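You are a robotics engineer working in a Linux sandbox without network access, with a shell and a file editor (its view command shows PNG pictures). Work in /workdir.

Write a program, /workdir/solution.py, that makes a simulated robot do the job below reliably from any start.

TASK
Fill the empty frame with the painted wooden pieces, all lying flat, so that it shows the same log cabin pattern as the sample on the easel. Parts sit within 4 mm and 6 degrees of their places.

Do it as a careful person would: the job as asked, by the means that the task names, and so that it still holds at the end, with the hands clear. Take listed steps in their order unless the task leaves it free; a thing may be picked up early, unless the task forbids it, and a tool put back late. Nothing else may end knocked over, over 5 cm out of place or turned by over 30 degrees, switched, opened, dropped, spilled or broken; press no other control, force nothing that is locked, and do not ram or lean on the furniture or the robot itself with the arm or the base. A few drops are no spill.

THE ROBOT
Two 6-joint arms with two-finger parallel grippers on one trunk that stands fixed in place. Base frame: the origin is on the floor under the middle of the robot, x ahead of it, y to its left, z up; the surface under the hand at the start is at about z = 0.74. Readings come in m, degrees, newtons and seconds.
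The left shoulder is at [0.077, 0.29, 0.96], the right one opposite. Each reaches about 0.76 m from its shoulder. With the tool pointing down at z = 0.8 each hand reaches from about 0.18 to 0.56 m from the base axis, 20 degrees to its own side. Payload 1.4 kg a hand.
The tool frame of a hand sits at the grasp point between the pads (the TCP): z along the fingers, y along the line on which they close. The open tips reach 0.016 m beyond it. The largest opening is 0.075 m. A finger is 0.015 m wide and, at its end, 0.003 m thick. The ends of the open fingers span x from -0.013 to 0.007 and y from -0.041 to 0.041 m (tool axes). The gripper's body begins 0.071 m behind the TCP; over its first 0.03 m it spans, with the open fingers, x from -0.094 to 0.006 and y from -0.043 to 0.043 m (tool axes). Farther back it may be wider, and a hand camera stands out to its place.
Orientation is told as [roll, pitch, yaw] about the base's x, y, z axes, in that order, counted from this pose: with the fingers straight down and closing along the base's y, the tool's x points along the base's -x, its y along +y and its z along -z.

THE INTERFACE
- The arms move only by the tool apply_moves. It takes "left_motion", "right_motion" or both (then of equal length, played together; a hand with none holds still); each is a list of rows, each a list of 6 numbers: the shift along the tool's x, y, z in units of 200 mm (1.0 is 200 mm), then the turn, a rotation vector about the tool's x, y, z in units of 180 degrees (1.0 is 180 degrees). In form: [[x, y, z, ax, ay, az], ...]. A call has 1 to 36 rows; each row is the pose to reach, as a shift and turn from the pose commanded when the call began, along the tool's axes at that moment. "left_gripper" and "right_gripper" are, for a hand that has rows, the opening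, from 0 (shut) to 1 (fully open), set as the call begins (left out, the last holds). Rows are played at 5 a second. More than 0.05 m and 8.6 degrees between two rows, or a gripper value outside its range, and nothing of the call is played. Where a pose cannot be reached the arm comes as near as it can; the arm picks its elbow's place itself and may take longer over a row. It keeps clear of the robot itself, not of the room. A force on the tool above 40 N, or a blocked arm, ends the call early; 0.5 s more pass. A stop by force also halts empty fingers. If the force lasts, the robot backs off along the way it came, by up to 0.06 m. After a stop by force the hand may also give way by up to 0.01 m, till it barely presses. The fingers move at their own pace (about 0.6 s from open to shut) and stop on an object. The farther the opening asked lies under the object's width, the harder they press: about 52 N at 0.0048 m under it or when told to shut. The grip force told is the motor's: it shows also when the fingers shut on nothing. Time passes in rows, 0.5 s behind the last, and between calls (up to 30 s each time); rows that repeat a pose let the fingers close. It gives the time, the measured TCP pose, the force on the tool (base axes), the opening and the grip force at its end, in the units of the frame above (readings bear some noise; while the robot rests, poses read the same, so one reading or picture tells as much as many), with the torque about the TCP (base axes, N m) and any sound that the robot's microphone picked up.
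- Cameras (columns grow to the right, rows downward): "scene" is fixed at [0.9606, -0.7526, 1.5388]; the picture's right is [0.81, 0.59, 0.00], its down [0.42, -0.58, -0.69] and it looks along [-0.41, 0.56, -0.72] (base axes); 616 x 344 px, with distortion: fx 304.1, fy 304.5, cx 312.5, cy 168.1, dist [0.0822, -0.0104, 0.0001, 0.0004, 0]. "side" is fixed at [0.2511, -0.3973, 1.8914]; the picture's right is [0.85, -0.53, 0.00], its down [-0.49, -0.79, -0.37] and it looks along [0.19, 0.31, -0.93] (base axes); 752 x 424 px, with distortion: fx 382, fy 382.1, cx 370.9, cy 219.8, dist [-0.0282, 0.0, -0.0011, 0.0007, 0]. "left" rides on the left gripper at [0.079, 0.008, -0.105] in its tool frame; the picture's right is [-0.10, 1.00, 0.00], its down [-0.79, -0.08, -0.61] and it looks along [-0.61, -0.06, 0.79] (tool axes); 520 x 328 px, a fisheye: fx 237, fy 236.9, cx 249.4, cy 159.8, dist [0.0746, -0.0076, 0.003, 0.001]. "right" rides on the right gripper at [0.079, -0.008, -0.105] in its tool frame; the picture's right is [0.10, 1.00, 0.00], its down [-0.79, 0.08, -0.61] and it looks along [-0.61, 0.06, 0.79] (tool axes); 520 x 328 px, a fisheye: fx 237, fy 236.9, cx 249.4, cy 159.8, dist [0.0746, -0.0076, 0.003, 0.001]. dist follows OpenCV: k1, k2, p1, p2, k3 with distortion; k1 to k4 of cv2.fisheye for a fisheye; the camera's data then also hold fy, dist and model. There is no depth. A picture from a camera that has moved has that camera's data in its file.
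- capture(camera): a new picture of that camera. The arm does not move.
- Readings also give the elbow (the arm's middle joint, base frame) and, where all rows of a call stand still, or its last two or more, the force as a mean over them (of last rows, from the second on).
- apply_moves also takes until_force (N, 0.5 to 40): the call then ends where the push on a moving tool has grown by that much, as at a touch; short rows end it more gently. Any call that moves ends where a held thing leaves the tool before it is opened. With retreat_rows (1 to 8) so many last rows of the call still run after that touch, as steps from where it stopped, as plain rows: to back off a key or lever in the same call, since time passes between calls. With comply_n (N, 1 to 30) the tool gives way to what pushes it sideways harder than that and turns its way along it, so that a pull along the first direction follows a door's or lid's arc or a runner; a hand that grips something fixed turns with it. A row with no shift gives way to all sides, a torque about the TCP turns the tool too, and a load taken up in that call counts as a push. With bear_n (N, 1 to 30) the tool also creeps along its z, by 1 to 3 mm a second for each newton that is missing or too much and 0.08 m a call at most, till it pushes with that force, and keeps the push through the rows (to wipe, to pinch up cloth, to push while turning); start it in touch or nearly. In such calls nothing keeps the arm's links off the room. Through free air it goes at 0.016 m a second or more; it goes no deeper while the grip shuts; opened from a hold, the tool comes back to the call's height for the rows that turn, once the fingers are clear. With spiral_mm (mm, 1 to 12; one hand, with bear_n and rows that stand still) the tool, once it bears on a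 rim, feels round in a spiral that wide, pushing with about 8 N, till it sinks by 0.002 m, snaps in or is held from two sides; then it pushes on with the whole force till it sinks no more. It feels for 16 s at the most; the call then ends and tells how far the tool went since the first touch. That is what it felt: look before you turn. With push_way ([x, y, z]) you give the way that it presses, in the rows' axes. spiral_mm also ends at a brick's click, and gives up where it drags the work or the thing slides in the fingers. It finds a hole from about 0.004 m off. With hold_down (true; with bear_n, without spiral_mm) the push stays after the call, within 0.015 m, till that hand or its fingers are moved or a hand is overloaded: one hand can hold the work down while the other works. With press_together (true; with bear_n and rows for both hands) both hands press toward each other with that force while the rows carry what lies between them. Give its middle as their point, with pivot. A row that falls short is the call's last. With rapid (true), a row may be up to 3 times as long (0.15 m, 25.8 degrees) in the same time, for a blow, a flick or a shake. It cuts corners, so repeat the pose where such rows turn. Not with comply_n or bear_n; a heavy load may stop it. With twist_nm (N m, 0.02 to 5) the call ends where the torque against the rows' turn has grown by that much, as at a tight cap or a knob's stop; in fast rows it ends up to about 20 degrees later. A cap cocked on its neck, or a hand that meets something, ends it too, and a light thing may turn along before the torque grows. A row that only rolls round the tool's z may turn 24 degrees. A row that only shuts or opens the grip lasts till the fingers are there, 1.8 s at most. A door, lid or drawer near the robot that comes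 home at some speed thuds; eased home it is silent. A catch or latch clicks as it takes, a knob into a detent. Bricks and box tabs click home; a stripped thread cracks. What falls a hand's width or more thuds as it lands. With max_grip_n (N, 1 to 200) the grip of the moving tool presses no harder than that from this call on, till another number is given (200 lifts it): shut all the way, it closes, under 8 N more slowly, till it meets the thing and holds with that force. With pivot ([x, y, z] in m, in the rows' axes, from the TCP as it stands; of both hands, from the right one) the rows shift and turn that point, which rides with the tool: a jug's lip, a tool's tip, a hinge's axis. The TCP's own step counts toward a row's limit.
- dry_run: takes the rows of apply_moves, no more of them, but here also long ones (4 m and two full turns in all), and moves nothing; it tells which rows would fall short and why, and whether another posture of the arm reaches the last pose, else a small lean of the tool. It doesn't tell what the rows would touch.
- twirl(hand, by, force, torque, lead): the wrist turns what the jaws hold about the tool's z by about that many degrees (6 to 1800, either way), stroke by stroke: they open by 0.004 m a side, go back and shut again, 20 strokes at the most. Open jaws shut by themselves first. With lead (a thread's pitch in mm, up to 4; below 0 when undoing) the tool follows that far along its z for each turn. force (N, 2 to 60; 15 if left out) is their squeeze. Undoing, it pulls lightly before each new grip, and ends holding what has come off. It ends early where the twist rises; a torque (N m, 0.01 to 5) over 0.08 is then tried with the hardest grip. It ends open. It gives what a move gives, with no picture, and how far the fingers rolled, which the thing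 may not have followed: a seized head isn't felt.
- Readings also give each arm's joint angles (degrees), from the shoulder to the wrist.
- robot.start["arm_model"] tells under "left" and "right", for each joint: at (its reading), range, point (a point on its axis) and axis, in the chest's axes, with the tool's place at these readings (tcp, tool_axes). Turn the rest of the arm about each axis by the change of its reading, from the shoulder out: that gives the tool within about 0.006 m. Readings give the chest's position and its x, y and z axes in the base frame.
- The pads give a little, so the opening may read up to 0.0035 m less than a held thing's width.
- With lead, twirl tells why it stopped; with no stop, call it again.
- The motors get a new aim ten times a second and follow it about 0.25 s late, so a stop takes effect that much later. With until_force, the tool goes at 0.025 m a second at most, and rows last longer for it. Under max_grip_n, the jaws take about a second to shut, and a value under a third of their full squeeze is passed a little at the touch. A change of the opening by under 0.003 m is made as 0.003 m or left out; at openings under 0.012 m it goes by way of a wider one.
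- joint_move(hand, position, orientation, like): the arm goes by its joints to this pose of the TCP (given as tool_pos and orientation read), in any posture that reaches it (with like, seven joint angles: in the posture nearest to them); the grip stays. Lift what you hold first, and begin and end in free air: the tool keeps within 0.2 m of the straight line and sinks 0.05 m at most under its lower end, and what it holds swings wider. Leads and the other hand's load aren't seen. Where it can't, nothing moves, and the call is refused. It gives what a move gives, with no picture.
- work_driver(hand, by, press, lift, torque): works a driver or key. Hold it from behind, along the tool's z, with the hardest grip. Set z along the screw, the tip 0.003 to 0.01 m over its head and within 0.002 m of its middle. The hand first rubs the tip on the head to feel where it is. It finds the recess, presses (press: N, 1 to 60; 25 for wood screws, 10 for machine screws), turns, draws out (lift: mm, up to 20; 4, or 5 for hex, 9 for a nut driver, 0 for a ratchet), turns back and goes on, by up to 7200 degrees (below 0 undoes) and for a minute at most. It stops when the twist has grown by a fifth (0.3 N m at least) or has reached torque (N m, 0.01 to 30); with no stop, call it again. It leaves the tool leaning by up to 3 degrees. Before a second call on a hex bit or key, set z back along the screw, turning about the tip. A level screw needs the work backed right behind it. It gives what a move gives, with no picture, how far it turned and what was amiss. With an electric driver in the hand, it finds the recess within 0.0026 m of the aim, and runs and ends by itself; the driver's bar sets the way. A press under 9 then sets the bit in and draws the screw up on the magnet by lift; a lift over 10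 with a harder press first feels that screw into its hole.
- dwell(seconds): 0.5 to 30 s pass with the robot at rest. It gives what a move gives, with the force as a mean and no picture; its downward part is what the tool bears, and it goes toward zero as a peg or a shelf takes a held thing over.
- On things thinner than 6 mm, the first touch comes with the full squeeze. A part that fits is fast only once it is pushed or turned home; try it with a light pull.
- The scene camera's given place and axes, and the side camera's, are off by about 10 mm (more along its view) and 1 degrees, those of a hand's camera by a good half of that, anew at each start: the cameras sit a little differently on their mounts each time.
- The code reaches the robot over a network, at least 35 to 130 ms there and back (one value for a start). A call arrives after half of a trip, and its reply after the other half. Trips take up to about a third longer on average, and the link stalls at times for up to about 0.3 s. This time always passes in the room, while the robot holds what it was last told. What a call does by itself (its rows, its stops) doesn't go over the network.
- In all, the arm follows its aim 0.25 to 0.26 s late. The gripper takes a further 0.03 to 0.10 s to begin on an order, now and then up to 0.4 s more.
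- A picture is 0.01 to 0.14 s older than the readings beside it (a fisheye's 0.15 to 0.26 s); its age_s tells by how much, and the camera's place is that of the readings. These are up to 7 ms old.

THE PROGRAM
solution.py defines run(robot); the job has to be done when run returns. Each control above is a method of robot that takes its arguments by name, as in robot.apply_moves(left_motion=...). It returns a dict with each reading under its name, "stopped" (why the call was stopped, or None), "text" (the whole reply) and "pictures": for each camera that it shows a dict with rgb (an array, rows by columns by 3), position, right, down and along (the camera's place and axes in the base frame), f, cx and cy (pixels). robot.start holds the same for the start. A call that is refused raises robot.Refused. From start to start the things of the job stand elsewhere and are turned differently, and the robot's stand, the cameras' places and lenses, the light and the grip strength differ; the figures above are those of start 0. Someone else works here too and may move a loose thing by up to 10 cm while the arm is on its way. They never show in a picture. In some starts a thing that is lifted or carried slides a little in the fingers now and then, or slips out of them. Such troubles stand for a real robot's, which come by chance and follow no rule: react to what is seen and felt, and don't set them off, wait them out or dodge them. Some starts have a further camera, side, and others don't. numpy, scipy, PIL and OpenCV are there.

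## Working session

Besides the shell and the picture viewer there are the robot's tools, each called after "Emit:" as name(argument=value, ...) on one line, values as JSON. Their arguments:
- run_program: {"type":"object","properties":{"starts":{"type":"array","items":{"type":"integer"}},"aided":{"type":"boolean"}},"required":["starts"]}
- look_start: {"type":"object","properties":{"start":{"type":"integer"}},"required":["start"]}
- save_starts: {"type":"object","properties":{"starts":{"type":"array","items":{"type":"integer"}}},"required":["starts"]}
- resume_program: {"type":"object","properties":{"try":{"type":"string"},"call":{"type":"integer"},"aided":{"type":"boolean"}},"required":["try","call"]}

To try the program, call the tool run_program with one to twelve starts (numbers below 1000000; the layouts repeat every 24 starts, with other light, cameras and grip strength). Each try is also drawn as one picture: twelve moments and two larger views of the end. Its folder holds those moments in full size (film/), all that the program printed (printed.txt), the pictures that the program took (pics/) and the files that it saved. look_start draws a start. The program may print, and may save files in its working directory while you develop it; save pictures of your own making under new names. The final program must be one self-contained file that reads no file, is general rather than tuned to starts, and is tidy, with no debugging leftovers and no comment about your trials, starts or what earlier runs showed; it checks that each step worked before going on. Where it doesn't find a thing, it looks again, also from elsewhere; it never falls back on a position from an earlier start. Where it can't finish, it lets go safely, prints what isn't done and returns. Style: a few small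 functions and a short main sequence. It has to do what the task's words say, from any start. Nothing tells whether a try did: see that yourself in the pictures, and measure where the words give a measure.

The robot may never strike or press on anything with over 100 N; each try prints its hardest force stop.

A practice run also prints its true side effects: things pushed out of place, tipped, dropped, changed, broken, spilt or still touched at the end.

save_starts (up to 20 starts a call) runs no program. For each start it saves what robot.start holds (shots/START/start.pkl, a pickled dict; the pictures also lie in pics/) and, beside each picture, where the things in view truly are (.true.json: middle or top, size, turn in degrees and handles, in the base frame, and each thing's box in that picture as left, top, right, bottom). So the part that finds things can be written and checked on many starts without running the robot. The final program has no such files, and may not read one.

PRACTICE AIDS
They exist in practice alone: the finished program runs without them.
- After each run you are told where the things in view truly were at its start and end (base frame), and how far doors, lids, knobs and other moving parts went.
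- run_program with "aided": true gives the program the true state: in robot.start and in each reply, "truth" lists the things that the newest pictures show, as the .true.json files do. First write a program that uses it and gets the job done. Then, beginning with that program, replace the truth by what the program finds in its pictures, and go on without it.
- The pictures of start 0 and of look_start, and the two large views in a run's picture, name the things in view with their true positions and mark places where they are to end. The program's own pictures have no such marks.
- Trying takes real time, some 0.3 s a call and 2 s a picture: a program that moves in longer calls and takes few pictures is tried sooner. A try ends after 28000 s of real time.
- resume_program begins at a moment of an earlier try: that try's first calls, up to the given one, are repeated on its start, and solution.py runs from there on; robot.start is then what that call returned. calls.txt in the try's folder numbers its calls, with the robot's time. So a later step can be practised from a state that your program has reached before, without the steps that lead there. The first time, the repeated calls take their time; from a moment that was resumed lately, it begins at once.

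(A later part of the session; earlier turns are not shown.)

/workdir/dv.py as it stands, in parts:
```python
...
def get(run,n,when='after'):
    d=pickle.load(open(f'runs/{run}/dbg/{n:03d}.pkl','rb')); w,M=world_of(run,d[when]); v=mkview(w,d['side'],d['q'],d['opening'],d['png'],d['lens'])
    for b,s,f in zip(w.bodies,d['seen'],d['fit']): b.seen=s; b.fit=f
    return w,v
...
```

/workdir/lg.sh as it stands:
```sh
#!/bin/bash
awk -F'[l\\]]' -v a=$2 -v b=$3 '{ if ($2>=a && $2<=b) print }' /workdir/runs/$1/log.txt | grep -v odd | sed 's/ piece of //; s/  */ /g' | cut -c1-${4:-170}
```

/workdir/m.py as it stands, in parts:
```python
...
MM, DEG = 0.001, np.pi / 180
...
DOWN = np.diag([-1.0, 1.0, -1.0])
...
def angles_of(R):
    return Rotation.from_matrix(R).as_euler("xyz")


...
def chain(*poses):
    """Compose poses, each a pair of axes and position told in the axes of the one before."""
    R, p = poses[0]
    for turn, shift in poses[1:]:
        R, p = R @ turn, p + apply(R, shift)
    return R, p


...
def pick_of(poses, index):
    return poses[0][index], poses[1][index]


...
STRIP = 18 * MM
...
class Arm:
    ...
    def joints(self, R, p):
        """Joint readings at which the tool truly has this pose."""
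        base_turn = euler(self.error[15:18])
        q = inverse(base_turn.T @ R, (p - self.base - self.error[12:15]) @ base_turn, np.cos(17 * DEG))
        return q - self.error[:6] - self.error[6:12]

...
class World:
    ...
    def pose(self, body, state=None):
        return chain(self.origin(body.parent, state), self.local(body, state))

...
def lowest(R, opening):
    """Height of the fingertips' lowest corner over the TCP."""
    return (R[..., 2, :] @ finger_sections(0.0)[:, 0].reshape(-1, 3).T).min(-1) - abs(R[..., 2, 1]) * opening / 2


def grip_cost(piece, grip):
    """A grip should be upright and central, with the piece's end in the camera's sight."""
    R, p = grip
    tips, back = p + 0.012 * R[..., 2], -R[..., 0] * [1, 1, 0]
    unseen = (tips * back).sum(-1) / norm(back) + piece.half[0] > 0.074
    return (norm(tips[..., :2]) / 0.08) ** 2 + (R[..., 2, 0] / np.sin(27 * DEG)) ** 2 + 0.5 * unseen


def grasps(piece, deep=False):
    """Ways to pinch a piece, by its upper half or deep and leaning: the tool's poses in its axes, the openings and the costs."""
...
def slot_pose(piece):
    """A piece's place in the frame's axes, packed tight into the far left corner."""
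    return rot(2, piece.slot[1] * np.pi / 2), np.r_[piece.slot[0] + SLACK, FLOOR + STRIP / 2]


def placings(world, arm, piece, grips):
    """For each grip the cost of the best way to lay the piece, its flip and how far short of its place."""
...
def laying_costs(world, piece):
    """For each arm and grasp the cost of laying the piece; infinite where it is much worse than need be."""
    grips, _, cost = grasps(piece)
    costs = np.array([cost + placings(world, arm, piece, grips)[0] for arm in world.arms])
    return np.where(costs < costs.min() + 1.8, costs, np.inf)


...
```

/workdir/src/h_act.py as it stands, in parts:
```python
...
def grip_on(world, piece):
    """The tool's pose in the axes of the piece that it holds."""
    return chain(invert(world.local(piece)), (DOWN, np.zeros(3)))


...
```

```bash
cd /workdir && export OMP_NUM_THREADS=1 OPENBLAS_NUM_THREADS=1 && cat > u1.py <<'E'
from dv import *
for n in (13,18,23,28,33,38):
    w,v=get('034_start122',n)
    piece=[p for p in w.pieces if p.parent in w.arms]
    if not piece: print(n,'none'); continue
    piece=piece[0]; arm=piece.parent
    grip=grip_on(w,piece)
    cost, flip, short = (column[0] for column in placings(w, arm, piece, pick_of(grip, None)))
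    depth = STRIP / 2 - grip[1][2] - lowest(grip[0], STRIP)
    print(n,piece,'seen',piece.seen,'depth',depth/MM,'roll',grip[0][2,1],'cost',cost,short,grip_cost(piece,grip),laying_costs(w,piece).min(), np.round(arm.joints(*chain(w.pose(w.frame),slot_pose(piece),(flip,np.zeros(3)),grip))/DEG))
    g,_,c=grasps(piece)
    lc=laying_costs(w,piece)
    for a in range(2):
        for k in np.argsort(lc[a])[:5]:
            print('   ',a,np.round(g[1][k]/MM,1),np.round(angles_of(g[0][k]@DOWN)/DEG),lc[a][k], c[k])
E
python u1.py
```

```text
13 cream piece of 144 mm seen False depth 11.571109485360727 roll 1.7978453240911622e-17 cost 5.14590095430527 0.05 0.5758190485916724 5.721439431195658 [ -15.   79.   31.   63.   21. -106.]
    0 [-58.9  -0.   16.7] [ 0. 20.  0.] inf 1.1877137141182348
    0 [-60.9  -0.   16.6] [ 0. 10.  0.] inf 0.7664571272720588
    0 [-63.  -0.  16.] [0. 0. 0.] inf 0.62015625
    0 [-65.1  -0.   16.5] [  0. -10.   0.] inf 0.7664571272720588
    0 [-67.1  -0.   16.4] [  0. -20.   0.] inf 1.1877137141182348
    1 [ 4.1 -0.  16.7] [ 0. 20.  0.] 5.721439431195658 0.5675574641182349
    1 [40.1 -0.  16.7] [ 0. 20.  0.] 5.847874034220302 1.270057464118235
    1 [31.1 -0.  16.7] [ 0. 20.  0.] 5.856496602585036 1.1814637141182351
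    1 [-4.9 -0.  16.7] [ 0. 20.  0.] 5.857843926754261 0.580213714118235
    1 [49.1 -0.  16.7] [ 0. 20.  0.] 5.8962962602588185 1.383963714118235
18 cream piece of 144 mm seen False depth 8.878144015374255 roll 5.059354497028053e-17 cost 5.150148197059232 0.05 0.5780730158971633 5.722149674038657 [ -15.   78.   31.   63.   21. -106.]
    0 [-42.   -0.   15.9] [  0. -30.   0.] 7.521010863900049 1.4154599990797954
    0 [-58.9  -0.   16.7] [ 0. 20.  0.] inf 1.1877137141182348
    0 [-63.  -0.  16.] [0. 0. 0.] inf 0.62015625
    0 [-60.9  -0.   16.6] [ 0. 10.  0.] inf 0.7664571272720588
    0 [-67.1  -0.   16.4] [  0. -20.   0.] inf 1.1877137141182348
    1 [ 4.1 -0.  16.7] [ 0. 20.  0.] 5.722149674038657 0.5675574641182349
    1 [40.1 -0.  16.7] [ 0. 20.  0.] 5.846234516110956 1.270057464118235
    1 [31.1 -0.  16.7] [ 0. 20.  0.] 5.852153577138358 1.1814637141182351
    1 [-4.9 -0.  16.7] [ 0. 20.  0.] 5.855454680654308 0.580213714118235
    1 [49.1 -0.  16.7] [ 0. 20.  0.] 5.8968408451978815 1.383963714118235
23 cream piece of 144 mm seen False depth 10.665851382312194 roll 3.335963788708689e-17 cost 5.150523376638433 0.05 0.5642908555313796 5.721903015902593 [ -15.   79.   31.   63.   21. -106.]
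    0 [-58.9  -0.   16.7] [ 0. 20.  0.] inf 1.1877137141182348
    0 [-60.9  -0.   16.6] [ 0. 10.  0.] inf 0.7664571272720588
    0 [-63.  -0.  16.] [0. 0. 0.] inf 0.62015625
    0 [-65.1  -0.   16.5] [  0. -10.   0.] inf 0.7664571272720588
    0 [-67.1  -0.   16.4] [  0. -20.   0.] inf 1.1877137141182348
    1 [ 4.1 -0.  16.7] [ 0. 20.  0.] 5.721903015902593 0.5675574641182349
    1 [40.1 -0.  16.7] [ 0. 20.  0.] 5.846636226653597 1.270057464118235
    1 [31.1 -0.  16.7] [ 0. 20.  0.] 5.853503811356671 1.1814637141182351
    1 [-4.9 -0.  16.7] [ 0. 20.  0.] 5.856592958876331 0.580213714118235
    1 [49.1 -0.  16.7] [ 0. 20.  0.] 5.896462336843736 1.383963714118235
28 cream piece of 144 mm seen False depth 8.741865320042299 roll -3.570225828939866e-18 cost 5.1404548764237 0.05 0.5603281668996319 5.709225125451257 [ -15.   78.   31.   64.   21. -106.]
    0 [-58.9  -0.   16.7] [ 0. 20.  0.] inf 1.1877137141182348
    0 [-60.9  -0.   16.6] [ 0. 10.  0.] inf 0.7664571272720588
    0 [-63.  -0.  16.] [0. 0. 0.] inf 0.62015625
    0 [-65.1  -0.   16.5] [  0. -10.   0.] inf 0.7664571272720588
    0 [-67.1  -0.   16.4] [  0. -20.   0.] inf 1.1877137141182348
    1 [ 4.1 -0.  16.7] [ 0. 20.  0.] 5.709225125451257 0.5675574641182349
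    1 [40.1 -0.  16.7] [ 0. 20.  0.] 5.846331407706695 1.270057464118235
    1 [-4.9 -0.  16.7] [ 0. 20.  0.] 5.851026592852805 0.580213714118235
    1 [31.1 -0.  16.7] [ 0. 20.  0.] 5.860362467613632 1.1814637141182351
    1 [49.1 -0.  16.7] [ 0. 20.  0.] 5.889617814379961 1.383963714118235
33 none
38 none
```

```bash
cd /workdir && ./lg.sh 034_start141 150 182 190
```

```text
[c471 l150] look l 0.84s frame 1 0.57 [395.2 -69.4] -2.6 held 1 0.77 [ -0.7 0. -16.1] [ -0. 0.4 180. ]
[c471 l150] -> pick True
[c471 l150] seat left purple126 mm short 0
[c473 l151] look l 1.02s frame 1 0.85 [394.5 -85.3] -2.5 held 1 0.60 [ -0.6 0. -16.3] [ -0.1 0.4 179.9]
[c474 l152] look l 0.92s frame 1 0.83 [394.4 -85. ] -2.5 held 1 0.61 [ -0.7 0. -16.2] [ -0. 0.3 180. ]
[c475 l152] glide [ -3.7 -13.4 -34.5] miss [0.7 0.1 1.7] [ 0. -0.2 -0.1] dq [0.01, -0.07, -0.24, 0.25, -0.17, 0.12] 
[c476 l153] look l 0.60s frame 1 0.82 [394.3 -85.2] -2.5 held 1 0.83 [ -0.8 0.1 -16. ] [ -0. 0.1 180. ]
[c477 l153] glide [ -0.7 0. -13.8] miss [ 0.3 -0.5 0.1] [-0.1 -0.1 0.2] dq [0.01, 0.05, -0.14, -0.04, 0.02, -0.19] 
[c478 l153] glide [ 7.6 7.7 -0.1] miss [-0.5 0.5 -2. ] [ 0. -0.1 -0. ] dq [-0.06, -0.15, 0.75, -0.62, -0.1, -0.06] 
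[c480 l153] glide [ 0. 0. 18.] miss [ 0. 0.4 -2.4] [-0. 0. 0.] dq [0.02, 0.0, 0.55, -0.55, 0.0, 0.02] 
[c481 l153] glide [ 0. 0. 30.] miss [ 1.2 -1.2 1.6] [-0.5 -0.4 0.1] dq [0.04, -0.44, 0.41, -0.61, -0.04, -0.08] 
[c482 l154] look l 0.68s frame 1 0.87 [396.3 -83.1] -2.3
[c482 l154] -> seat None gaps [0.8 0.6 1.2 0.8 0.6 1.7] roll -0.7 fit 0.86
[c482 l154] examine purple126 mm
[c482 l154] inspect purple126 mm
[c486 l155] look r 0.94s frame 1 0.84 [394.7 -68.7] -2.6
[c487 l156] look r 1.43s frame 0 0.41 [394. -87.6] -2.4
[c487 l156] -> inspect True gaps [ 0.9 1.1 1.8 0.7 1.1 -0.2] roll -1.1 fit 0.65
[c487 l156] -> examine None gaps [1. 0.4 0. 0.9 0.4 0. ] roll -0.0 fit 0.65
[c487 l156] -> lay True gaps [1. 0.4 0. 0.9 0.4 0. ] roll -0.0 fit 0.65
[c487 l156] lay cream162 mm
[c487 l156] pick right cream162 mm tilt 0 roll 0 along -9
[c489 l157] look r 0.70s frame 1 0.83 [395.3 -69.5] -2.5
[c490 l158] look r 0.77s frame 1 0.83 [395.4 -69.6] -2.5
[c491 l158] glide [ 1.6 -3.5 -35.9] miss [-0.1 -0.9 -0.2] [0. 0. 0.1] dq [-0.14, 0.03, 0.01, -0.02, -0.0, -0.26] 
[c492 l159] look r 0.62s frame 1 0.81 [395.4 -69.2] -2.5
[c493 l159] glide [ -0.4 1.1 -18.2] miss [-0.2 1.1 -0. ] [ 0. -0.1 0.2] dq [0.21, -0.08, 0.13, -0.12, -0.03, 0.02] 
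[c494 l159] shut [0.0745, 0.0168]
[c495 l159] glide [ 0. 0. 50.] miss [ 0.7 -0.6 0.6] [-0.1 -0.1 0. ] dq [-0.06, -0.06, -0.09, 0.03, 0.07, -0.06] 
[c496 l160] look r 0.91s frame 1 0.85 [395.1 -68.5] -2.5 held 1 0.85 [ 9.2 -0.2 -17.1] [0.2 0.8 0.1]
[c496 l160] -> pick True
[c496 l160] seat right cream162 mm short 0
[c498 l161] look r 1.12s frame 1 0.88 [395. -68.2] -2.5 held 1 0.86 [ 8.8 -0.2 -17.3] [0.2 0. 0. ]
[c499 l161] glide [ 0.8 -1.1 -30.9] miss [-0.9 -0.4 -2.5] [-0.1 0.3 -0.2] dq [-0.03, 0.36, 0.08, -0.11, -0.0, 0.21] 
[c500 l162] look r 0.82s frame 1 0.89 [395. -68.4] -2.6 held 1 0.83 [ 8.7 -0.3 -17.3] [ 0.1 -0.1 0. ]
[c501 l162] glide [ 1.4 0. -10.7] miss [ 0.3 0.4 -0.4] [ 0. -0.2 0.3] dq [0.09, -0.04, 0.13, -0.29, 0.05, -0.2] 
[c502 l162] glide [1. 7. 0.4] miss [-1.6 -0.7 -1.3] [-0.1 0.2 0.2] dq [0.02, 0.06, 0.29, -0.09, 0.01, -0.17] 
[c503 l162] glide [1.8 4.7 1.3] miss [-1.7 -4.2 -1.3] [-0.4 0.4 0.2] dq [-0.34, -0.01, 0.45, 0.04, 0.25, -0.52] 
[c505 l162] glide [ 0. 0. 18.] miss [ 1. -0.1 -0.6] [ 0.1 -0.3 0. ] dq [-0.05, -0.05, 0.18, -0.44, 0.03, -0.06] 
[c506 l162] glide [ 0. 0. 30.] miss [ 0.7 -0.4 -0.7] [-0. -0.2 -0.1] dq [-0.07, -0.0, 0.14, -0.32, 0.08, 0.03] 
[c507 l163] look r 0.63s frame 1 0.84 [394.6 -68.7] -2.5
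[c507 l163] -> seat None gaps [4.1 0.2 0.6 4.1 0.4 0.2] roll 1.1 fit 0.92
[c507 l163] examine cream162 mm
[c507 l163] inspect cream162 mm
[c509 l164] look r 0.66s frame 1 0.88 [394.7 -68.7] -2.6
[c509 l164] -> inspect True gaps [ 4.1 0.5 -1.2 4.1 0.5 0.3] roll 0.3 fit 0.65
[c509 l164] -> examine None gaps [ 4.3 0.5 -0. 4.3 0.6 0. ] roll 0.0 fit 0.65
[c509 l164] push cream162 mm left in lean 34 [11.8 0. 0. ]
[c513 l165] look l 1.03s frame 1 0.68 [394.9 -68.4] -2.6
[c514 l165] glide [0. 0. 5.] miss [ 1.2 -0.1 0.2] [0.3 0. 0.1] dq [0.07, 0.25, -0.57, 0.56, -0.11, 0.02] 
[c514 l165] -> push None gaps [ 4.5 18.1 0.1 4.5 18.8 -0.1] roll 0.0 fit 0.61
[c514 l165] push cream162 mm right in lean 0 [ 0. 26.5 -0. ]
[c518 l166] look r 0.86s frame 1 0.85 [395. -68.2] -2.6
[c519 l166] glide [0. 0. 5.] miss [0.1 0.6 0.5] [ 0.1 0.1 -0. ] dq [0.05, 0.06, -0.21, 0.19, -0.07, 0.06] 
[c519 l166] -> push None gaps [ 4.1 0.4 0. 4.1 0.5 -0. ] roll 0.0 fit 0.89
[c519 l166] examine cream162 mm
[c519 l166] inspect cream162 mm
[c521 l167] look r 0.51s frame 1 0.92 [395.1 -68.2] -2.6
[c521 l167] -> inspect True gaps [ 4.4 0.5 -0.2 4.4 0.5 -0.3] roll 0.0 fit 0.92
[c521 l167] -> examine None gaps [ 4.3 0.5 -0. 4.3 0.5 -0. ] roll 0.0 fit 0.92
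[c521 l167] push cream162 mm left in lean 34 [12.8 -0. -0. ]
[c525 l168] look l 1.02s frame 1 0.80 [394.9 -86. ] -2.8
[c526 l169] look l 1.11s frame 1 0.85 [394.8 -86. ] -2.7
[c527 l169] glide [0. 0. 5.] miss [ 2. -1.1 0.8] [ 0.1 -0.1 0.2] dq [0.09, 0.36, -0.82, 0.53, -0.17, -0.03] 
[c527 l169] -> push None gaps [ 4.5 0.6 0. 4.5 0.9 -0.1] roll 0.0 fit 0.76
[c527 l169] examine cream162 mm
[c527 l169] inspect cream162 mm
[c531 l170] look r 0.85s frame 1 0.93 [394.4 -67.6] -2.7
[c532 l171] look r 0.96s frame 1 0.96 [394.4 -67.6] -2.7
[c532 l171] -> inspect True gaps [ 4.4 0.6 0. 4.4 0.9 -0.1] roll 0.0 fit 0.83
[c532 l171] -> examine None gaps [ 4.4 0.6 0. 4.4 0.9 -0. ] roll 0.0 fit 0.83
[c532 l171] push cream162 mm left in lean 34 [13.4 0. -0. ]
[c536 l172] look l 0.53s frame 1 0.70 [395.1 -67.5] -2.6
[c537 l172] glide [0. 0. 5.] miss [-0. 0.6 -1.6] [0.2 0. 0.1] dq [-0.01, 0.19, -0.01, 0.04, -0.12, -0.03] 
[c537 l172] -> push None gaps [ 4.4 18.5 0. 4.4 18. -0.1] roll 0.0 fit 0.62
[c537 l172] push cream162 mm right in lean 0 [-0. 27.7 -0. ]
[c541 l173] look r 0.77s frame 1 0.85 [395.4 -67.7] -2.6
[c542 l173] glide [0. 0. 5.] miss [-0.4 0.7 0.1] [-0. -0.2 0.1] dq [0.15, -0.21, 0.27, -0.26, 0.06, 0.03] 
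[c542 l173] -> push None gaps [ 4.1 0.6 0. 4.1 0.6 -0.1] roll -0.0 fit 0.88
[c542 l173] examine cream162 mm
[c542 l173] inspect cream162 mm
[c544 l174] look r 0.56s frame 1 0.87 [395.3 -67.9] -2.7
[c544 l174] -> inspect True gaps [ 4.2 0.7 -0.2 4.2 0.5 -0. ] roll -0.0 fit 0.88
[c544 l174] -> examine None gaps [ 4.2 0.7 -0. 4.2 0.5 -0. ] roll -0.0 fit 0.88
[c544 l174] examine cream162 mm
[c544 l174] inspect cream162 mm
[c546 l175] look r 0.60s frame 1 0.94 [395.4 -67.8] -2.6
[c546 l175] -> inspect True gaps [ 3.9 -0.6 -2.2 3.9 0.1 0.6] roll 3.1 fit 0.86
[c546 l175] -> examine None gaps [4.3 0.7 0. 4.3 0.3 0. ] roll 0.0 fit 0.86
[c546 l175] examine cream162 mm
[c546 l175] inspect cream162 mm
[c548 l176] look r 0.60s frame 1 0.87 [395.2 -67.9] -2.6
[c548 l176] -> inspect True gaps [ 1.9 1.9 -6.2 2.2 0.1 3.4] roll 0.4 fit 0.91
[c548 l176] inspect cream162 mm
[c550 l177] look r 0.31s frame 1 0.94 [395.3 -67.8] -2.6
[c550 l177] -> inspect True gaps [ 4.3 0. -0.7 4.3 0.5 1.3] roll 1.9 fit 0.90
[c550 l177] inspect cream162 mm
[c552 l178] look r 0.58s frame 1 0.87 [395.2 -67.9] -2.6
[c552 l178] -> inspect True gaps [4.6 0.4 0.1 4.6 0.6 1.5] roll 1.5 fit 0.90
[c552 l178] -> examine None gaps [4.5 0.7 0. 4.5 0.7 0. ] roll 0.0 fit 0.90
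[c552 l178] examine cream162 mm
[c552 l178] inspect cream162 mm
[c554 l179] look r 0.47s frame 1 0.93 [395.3 -67.8] -2.6
[c554 l179] -> inspect True gaps [ 4. -0.3 -1.4 4. 0.2 0.2] roll 2.3 fit 0.91
[c554 l179] -> examine None gaps [4.3 0.5 0. 4.3 0.4 0. ] roll 0.0 fit 0.91
[c554 l179] examine cream162 mm
[c554 l179] inspect cream162 mm
[c556 l180] look r 0.47s frame 1 0.89 [395.2 -67.9] -2.6
[c556 l180] -> inspect True gaps [ 1.9 1.7 -6.1 2.2 0.3 2.7] roll 0.7 fit 0.91
[c556 l180] inspect cream162 mm
[c558 l181] look r 0.47s frame 1 0.91 [395.3 -67.9] -2.6
[c558 l181] -> inspect True gaps [ 4.3 0.1 -0.4 4.3 0.5 0.8] roll 1.8 fit 0.90
[c558 l181] inspect cream162 mm
[c560 l182] look r 0.50s frame 1 0.89 [395.2 -68. ] -2.6
[c560 l182] -> inspect True gaps [4.6 0.5 0.4 4.6 0.6 1.2] roll 1.4 fit 0.90
[c560 l182] -> examine None gaps [4.5 0.7 0. 4.5 0.7 0. ] roll 0.0 fit 0.90
[c560 l182] examine cream162 mm
[c560 l182] inspect cream162 mm
```

```bash
cd /workdir && export OMP_NUM_THREADS=1 OPENBLAS_NUM_THREADS=1 && python dv.py 034_start122 12 13 14 18 && cp v/a.png v/b.png && python dv.py 034_start141 165 168 169 172 && cat dev_tail.py
```

```text
# ---- development hooks
import pickle, os, traceback
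np.set_printoptions(precision=1, suppress=True, linewidth=200)
os.makedirs("dbg", exist_ok=True)
_N = {"look": 0, "calls": 0}
_LOG = open("log.txt", "w", buffering=1)
def say(*a): print(f"[c{_N['calls']} l{_N['look']}]", *a, file=_LOG)
def _snap(w):
    name = lambda p: None if p is None else "frame" if p is w.frame else p.side
    return dict(state=w.state.copy(), cov=w.cov.astype(np.float32), b=[(name(b.parent), b.known, getattr(b, "play", None)) for b in w.bodies],
                arms=[(a.q.copy(), a.q_seen.copy(), a.opening, a.balance, a.friction.copy(), a.sag.copy(), a.aim) for a in w.arms])
_absorb = World.absorb
def _absorb2(w, view, focus=None):
    if not getattr(w, "live", False): return _absorb(w, view)
    if _N["look"] > 380: raise RuntimeError("too many looks")
    _N["look"] += 1; before = _snap(w); t = time.process_time(); r = _absorb(w, view, focus)
    pickle.dump(dict(before=before, after=_snap(w), side=view.arm.side, q=view.q, opening=view.opening, png=cv2.imencode(".png", view.rgb)[1], lens=(view.focal, view.centre, view.lens),
                     seen=[b.seen for b in w.bodies], fit=[b.fit for b in w.bodies]), open(f"dbg/{_N['look']:03d}.pkl", "wb"))
    h = held_by(w, view.arm); f = w.state[w.frame.index]
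    say("  look", view.arm.side[0], "%.2fs" % (time.process_time() - t), "frame", w.frame.seen * 1, "%.2f" % w.frame.fit, f[:2] / MM, "%.1f" % (f[5] / DEG),
        *(("held", h.seen * 1, "%.2f" % h.fit, w.state[h.index[:3]] / MM, w.state[h.index[3:]] / DEG) if h else ()))
    return r
World.absorb = _absorb2
_check = World.check_length
def _check2(w, view, piece):
    _check(w, view, piece)
    if not piece.seen: say("note swap", piece)
World.check_length = _check2
_make_map = make_map
def make_map(w, views):
    ok = _make_map(w, views); w.live = True
    pickle.dump(dict(sample=w.sample, table=w.table.astype(np.float16), mounts=[a.given_mount for a in w.arms], snap=_snap(w),
                     views=[(v.arm.side, v.q, v.opening, cv2.imencode(".png", v.rgb)[1], (v.focal, v.centre, v.lens)) for v in views]), open("dbg/map.pkl", "wb"))
    say("map: missing", [str(p) for p in w.bodies[1:] if not p.known]); return ok
_glide = Arm.glide
def _glide2(a, pose, *k, **kw):
    p0 = a.tool()[1]; _N["target"] = a.joints(*pose), kw.get("free", False); r = _glide(a, pose, *k, **kw); R, p = a.tool(); _N["target"] = None
    say("    glide", (pose[1] - p0) / MM, "miss", (p - pose[1]) / MM, Rotation.from_matrix(R @ pose[0].T).as_rotvec() / DEG, "dq", np.round((a.q - a.joints(*pose)) / DEG, 2).tolist(), "" if r else "STOPPED")
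    return r
Arm.glide = _glide2
_play = Arm.play; _G = open("glides.pkl", "wb")
def _play2(a, aims, *k):
    q0, a0 = a.q.copy(), a.aim.copy(); r = _play(a, aims, *k); t = _N.get("target")
    pickle.dump((a.side, q0, a0, np.array(aims), a.q.copy(), t, a.opening, r), _G); _G.flush(); return r
Arm.play = _play2
def _trace(name):
    f = globals()[name]
    def g(w, *a, **k):
        if name == "find" and a[0].known: return True
        ps = [x for x in a if isinstance(x, Body)]; ar = [x.side for x in a if isinstance(x, Arm)]
        say(name, *ar, *map(str, ps), *(["tilt %.0f roll %.0f along %.0f" % (np.arcsin(a[2][0][0, 2]) / DEG, np.arcsin(a[2][0][1, 2]) / DEG, a[2][1][0] / MM)] if name == "pick" else ["short %.0f" % (a[3] / MM)] if name == "seat" else [a[1][0].side, "in" if a[0].parent else "out", "lean %.0f" % (np.arccos(-a[1][1][0][2, 2]) / DEG), w.pose(w.frame)[0].T @ a[1][2] / MM] if name == "push" else []))
        r = f(w, *a, **k)
        say(" ->", name, [str(x) for x in r] if name == "audit" else bool(r) if name == "inspect" else r, *(("gaps", (gaps_of(w, ps[0])[0] / MM).ravel(), "roll %.1f fit %.2f" % (w.state[ps[0].index[3]] / DEG, ps[0].fit)) if ps and ps[0].parent is w.frame else ()))
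        return r
    globals()[name] = g
for _n in TRACE if "TRACE" in globals() else ("pick", "rest", "seat", "push", "lay", "find", "inspect", "examine", "audit", "find_frame_again"):
    if _n in globals(): _trace(_n)
class _Counted:
    def __init__(s, r): s._r = r
    def __getattr__(s, n):
        f = getattr(s._r, n)
        if n in ("start", "Refused"): return f
        def g(**k):
            _N["calls"] += 1; r = f(**k); _N["t"] = r.get("time_s", _N.get("t"))
            if r.get("stopped"): say("STOP", r["stopped"])
            odd = {x: r[x] for x in r if not x.startswith(("left_", "right_", "chest", "time_s")) and x not in ("stopped", "text", "pictures", "taken") and "joints allow" not in x}
            if odd: say("    odd", odd)
            if n == "apply_moves" and any(x.endswith("gripper") and k[x] == 0 for x in k): say("    shut", [r[h + "_gripper_width"] for h in ("left", "right")])
            return r
        return g
_run = run
def run(robot):
    try: _run(_Counted(robot))
    except Exception: say(traceback.format_exc()); print(traceback.format_exc()[-600:])
    say("end t", _N.get("t"), "cpu %.0f" % time.process_time())
```

View /workdir/v/b.png

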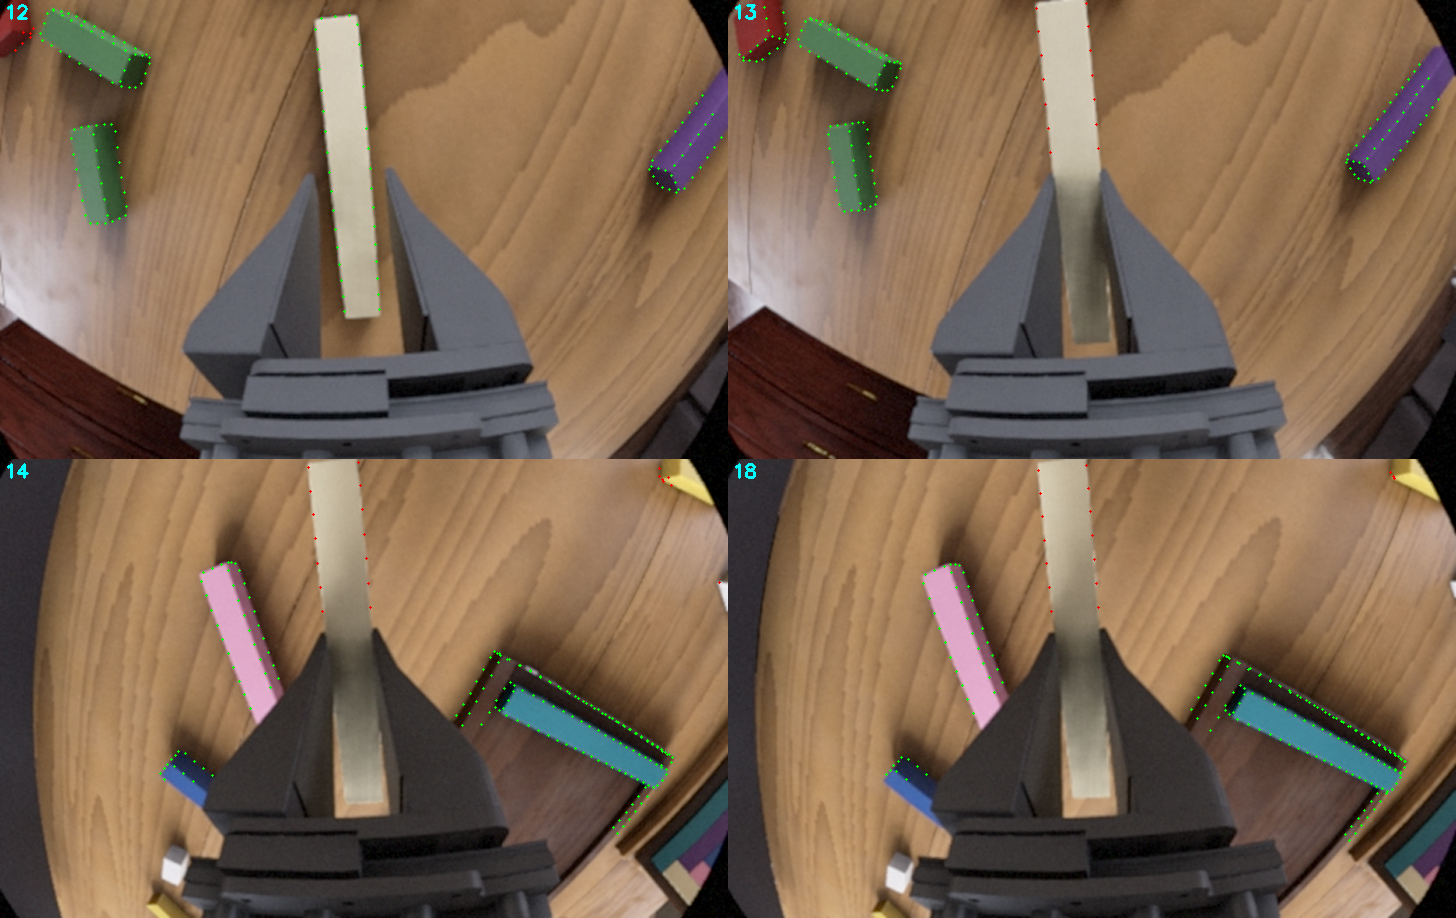

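View /workdir/v/a.png

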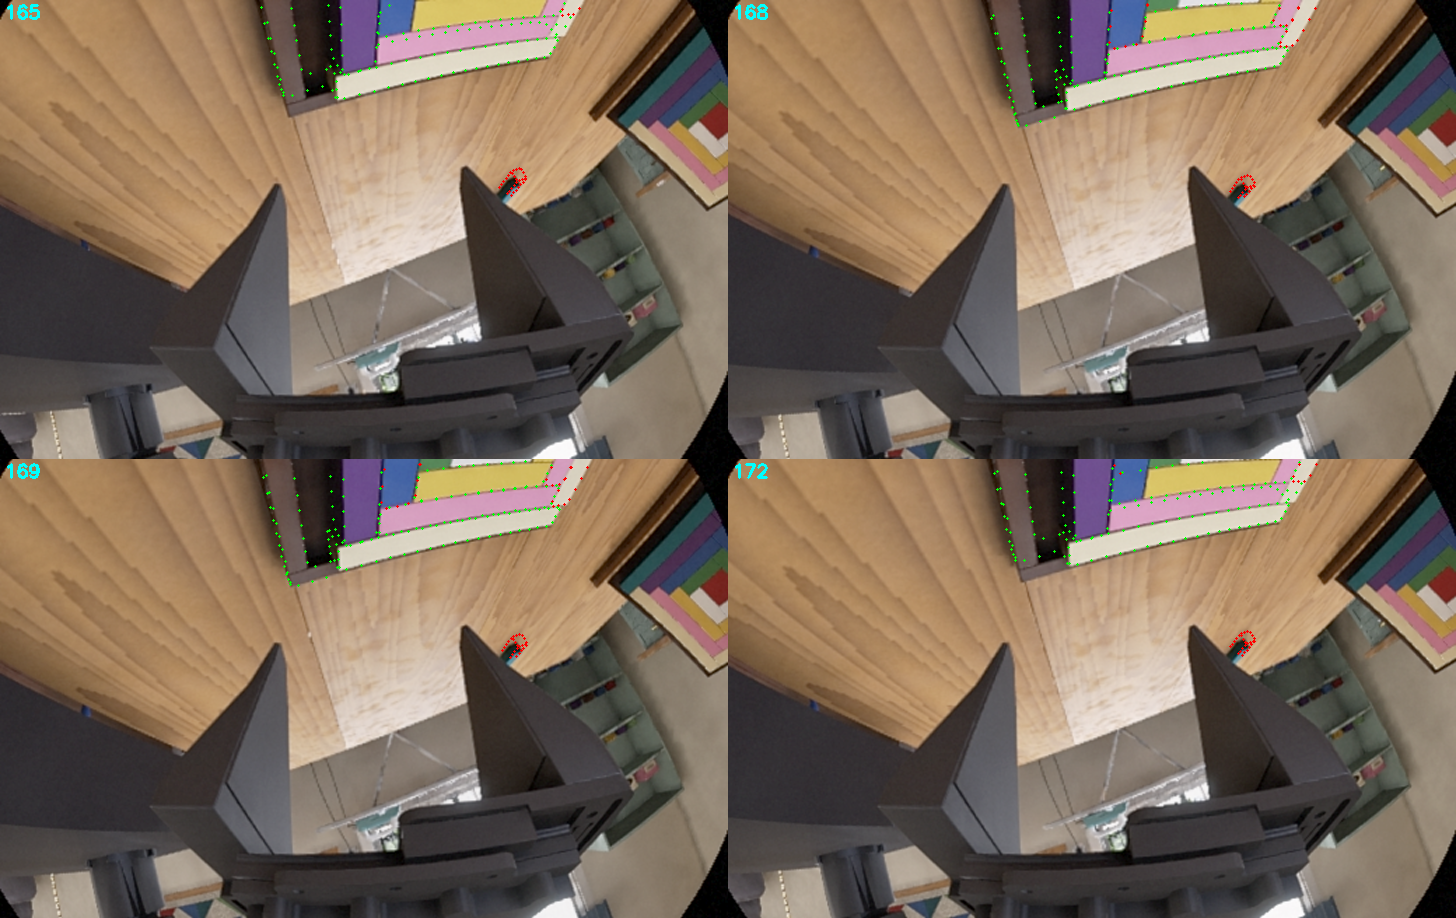

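```bash
cd /workdir && export OMP_NUM_THREADS=1 OPENBLAS_NUM_THREADS=1 && grep -E "look [lr]" runs/034_start141/log.txt | sed 's/  */ /g' | awk '{ if ($4!=last || $4=="l") print; last=$4 }' | cut -c1-90 | head -70; ls runs/034_start141; grep -i frame runs/034_start141/*.txt | grep -v "log.txt" | head
```

```text
[c51 l1] look l 0.25s frame 1 0.79 [395.5 -83.1] -2.6
[c53 l2] look l 0.39s frame 1 0.74 [395.3 -83.1] -2.5
[c55 l3] look l 0.31s frame 0 0.00 [395.2 -83.1] -2.5
[c60 l4] look l 0.48s frame 1 0.70 [384.7 -82.8] -2.5 held 0 0.76 [ 16.4 -0. -16.5] [ 0. -
[c61 l5] look l 0.50s frame 1 0.69 [384.5 -82.8] -2.5 held 0 0.76 [ 16.4 -0. -16.5] [ 0. -
[c63 l6] look l 0.41s frame 1 0.91 [394.5 -83.2] -2.5 held 0 0.76 [ 16.4 -0. -16.5] [ 0. -
[c64 l7] look l 0.38s frame 1 0.91 [394.5 -83.4] -2.5 held 0 0.76 [ 16.4 -0. -16.5] [ 0. -
[c69 l8] look l 0.26s frame 1 0.87 [395. -83.3] -2.5
[c71 l9] look l 0.23s frame 1 0.94 [395.3 -83. ] -2.4
[c73 l10] look l 0.22s frame 1 0.86 [395.3 -83.1] -2.4
[c77 l11] look l 0.25s frame 1 0.89 [395.2 -83.2] -2.4 held 1 0.76 [ 18.8 -0. -16.6] [ -0.
[c79 l12] look l 0.43s frame 1 0.94 [395.1 -83.1] -2.4 held 1 0.76 [ 18.8 -0.1 -16.5] [ -0
[c81 l13] look l 0.42s frame 1 0.91 [395.1 -83.1] -2.4 held 1 0.77 [ 18.9 -0.1 -16.3] [ -0
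[c88 l14] look l 0.22s frame 1 0.88 [395.7 -82.8] -2.4
[c90 l15] look l 0.32s frame 1 0.74 [395.8 -82.6] -2.4
[c92 l16] look l 0.25s frame 0 0.00 [395.8 -82.6] -2.4
[c94 l17] look l 0.17s frame 0 0.00 [395.7 -82.6] -2.4
[c96 l18] look l 0.11s frame 0 0.00 [395.7 -82.6] -2.4
[c100 l19] look l 0.20s frame 0 0.00 [395.7 -82.6] -2.4 held 1 0.87 [ 1.3 -0.1 -16. ] [ 0.
[c102 l20] look l 0.24s frame 1 0.82 [395.5 -82.9] -2.3 held 1 0.86 [ 1.4 -0.1 -16.4] [ 0.
[c107 l21] look l 0.25s frame 1 0.78 [395.6 -82.9] -2.3
[c111 l22] look r 0.57s frame 1 0.91 [394.4 -70.6] -2.9
[c241 l67] look l 0.62s frame 0 0.00 [394.9 -70.2] -2.6
[c243 l68] look l 0.45s frame 1 0.81 [394.9 -69.5] -2.5
[c245 l69] look l 0.26s frame 1 0.39 [394.9 -69.5] -2.5
[c249 l70] look l 0.37s frame 1 0.76 [394.9 -69.5] -2.5 held 1 0.87 [ 3.3 -0. -25.3] [ -0.
[c251 l71] look l 0.40s frame 1 0.86 [394.7 -84.5] -2.7 held 1 0.92 [ 3. -0.1 -25. ] [ 0.1
[c252 l72] look l 0.42s frame 1 0.86 [394.7 -84.5] -2.8 held 1 0.92 [ 3. -0.1 -25. ] [ 0.1
[c254 l73] look l 0.46s frame 1 0.83 [394.7 -84.6] -2.8 held 1 0.87 [ 2.8 -0.1 -24.4] [ 0.
[c260 l74] look l 0.42s frame 1 0.92 [395.3 -84.1] -2.7
[c262 l75] look l 0.48s frame 1 0.83 [394.8 -84.3] -2.5
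[c264 l76] look l 0.34s frame 0 0.00 [394.8 -84.3] -2.5
[c266 l77] look l 0.24s frame 1 0.56 [394.9 -84.2] -2.5
[c268 l78] look l 0.19s frame 0 0.00 [395. -84.2] -2.5
[c272 l79] look l 0.21s frame 0 0.67 [395. -84.2] -2.5 held 1 0.89 [ 28.9 0.1 -17.1] [ 0. 
[c274 l80] look l 0.56s frame 1 0.88 [394.8 -84. ] -2.5 held 1 0.82 [ 28.9 0.2 -17. ] [ 0.
[c276 l81] look l 0.54s frame 1 0.82 [394.7 -84.1] -2.5 held 1 0.72 [ 29. 0.2 -17. ] [ 0. 
[c282 l82] look l 0.43s frame 1 0.85 [395.1 -83.3] -2.5
[c284 l83] look l 0.37s frame 1 0.88 [394.8 -83.6] -2.5
[c288 l84] look r 0.70s frame 1 0.89 [394.8 -67.5] -2.4
[c333 l100] look l 0.58s frame 1 0.83 [395.2 -83. ] -2.6
[c334 l101] look l 0.65s frame 1 0.82 [395.2 -82.7] -2.5
[c337 l102] look l 0.48s frame 1 0.77 [395.1 -83. ] -2.6
[c339 l103] look l 0.18s frame 0 0.00 [395.1 -83.3] -2.6
[c343 l104] look l 0.50s frame 1 0.90 [395.6 -82. ] -2.6 held 1 0.88 [ -4. -0. -18.4] [ -0
[c345 l105] look l 0.51s frame 1 0.90 [395.4 -82.6] -2.5 held 1 0.79 [ -4. -0. -18.6] [ -0
[c347 l106] look l 0.67s frame 1 0.79 [395.2 -82.7] -2.4 held 1 0.79 [ -4. -0. -18.6] [ -0
[c353 l107] look l 0.47s frame 1 0.91 [397.3 -81. ] -2.2
[c357 l108] look r 0.53s frame 1 0.92 [394.8 -67.7] -2.5
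[c362 l110] look l 0.27s frame 0 0.00 [394.6 -67.8] -2.5
[c364 l111] look l 0.23s frame 0 0.00 [394.6 -67.8] -2.5
[c368 l112] look l 0.19s frame 0 0.00 [394.6 -67.8] -2.5 held 1 0.69 [ 10.1 0.2 -20.1] [ 0
[c370 l113] look l 0.70s frame 1 0.93 [394.8 -83.5] -2.5 held 1 0.77 [ 9.7 0.2 -19.2] [ -0
[c371 l114] look l 0.72s frame 1 0.92 [394.8 -83.4] -2.5 held 1 0.77 [ 9.8 0.2 -19.3] [ -0
[c373 l115] look l 0.57s frame 1 0.91 [394.8 -83.7] -2.5 held 1 0.70 [ 9.5 0.2 -18.8] [ -0
[c379 l116] look l 0.42s frame 1 0.93 [397.2 -82.1] -1.9
[c383 l117] look r 0.60s frame 1 0.91 [394.9 -68.1] -2.4
[c411 l129] look l 0.28s frame 0 0.00 [396. -69.1] -2.7
[c414 l130] look l 0.36s frame 0 0.00 [396. -69.1] -2.7
[c416 l131] look l 0.11s frame 0 0.00 [396.1 -69.1] -2.7
[c420 l132] look l 0.19s frame 0 0.00 [396.1 -69.1] -2.7 held 1 0.92 [ 4.6 0. -22.6] [ -0.
[c422 l133] look l 0.74s frame 1 0.92 [395.3 -83.9] -2.6 held 1 0.73 [ 4.4 0. -22.3] [ -0.
[c423 l134] look l 0.91s frame 1 0.89 [395.3 -84.4] -2.6 held 1 0.71 [ 4.4 0. -22.3] [ -0.
[c425 l135] look l 0.66s frame 1 0.91 [395.4 -84.5] -2.6 held 1 0.68 [ 4.3 0.1 -22. ] [ -0
[c431 l136] look l 0.46s frame 1 0.93 [397.3 -82.9] -2.5
[c433 l137] look l 0.47s frame 1 0.86 [395.9 -82.9] -2.4
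[c437 l138] look r 0.15s frame 0 0.00 [395.8 -82.9] -2.4
[c461 l146] look l 0.95s frame 0 0.44 [395.1 -69.3] -2.6
[c464 l147] look l 0.78s frame 0 0.40 [395.1 -69.2] -2.6
[c465 l148] look l 0.65s frame 0 0.37 [395.1 -69.2] -2.6
calls.txt
dbg
film
film.png
glides.pkl
log.txt
pics
printed.txt
solution.py
```

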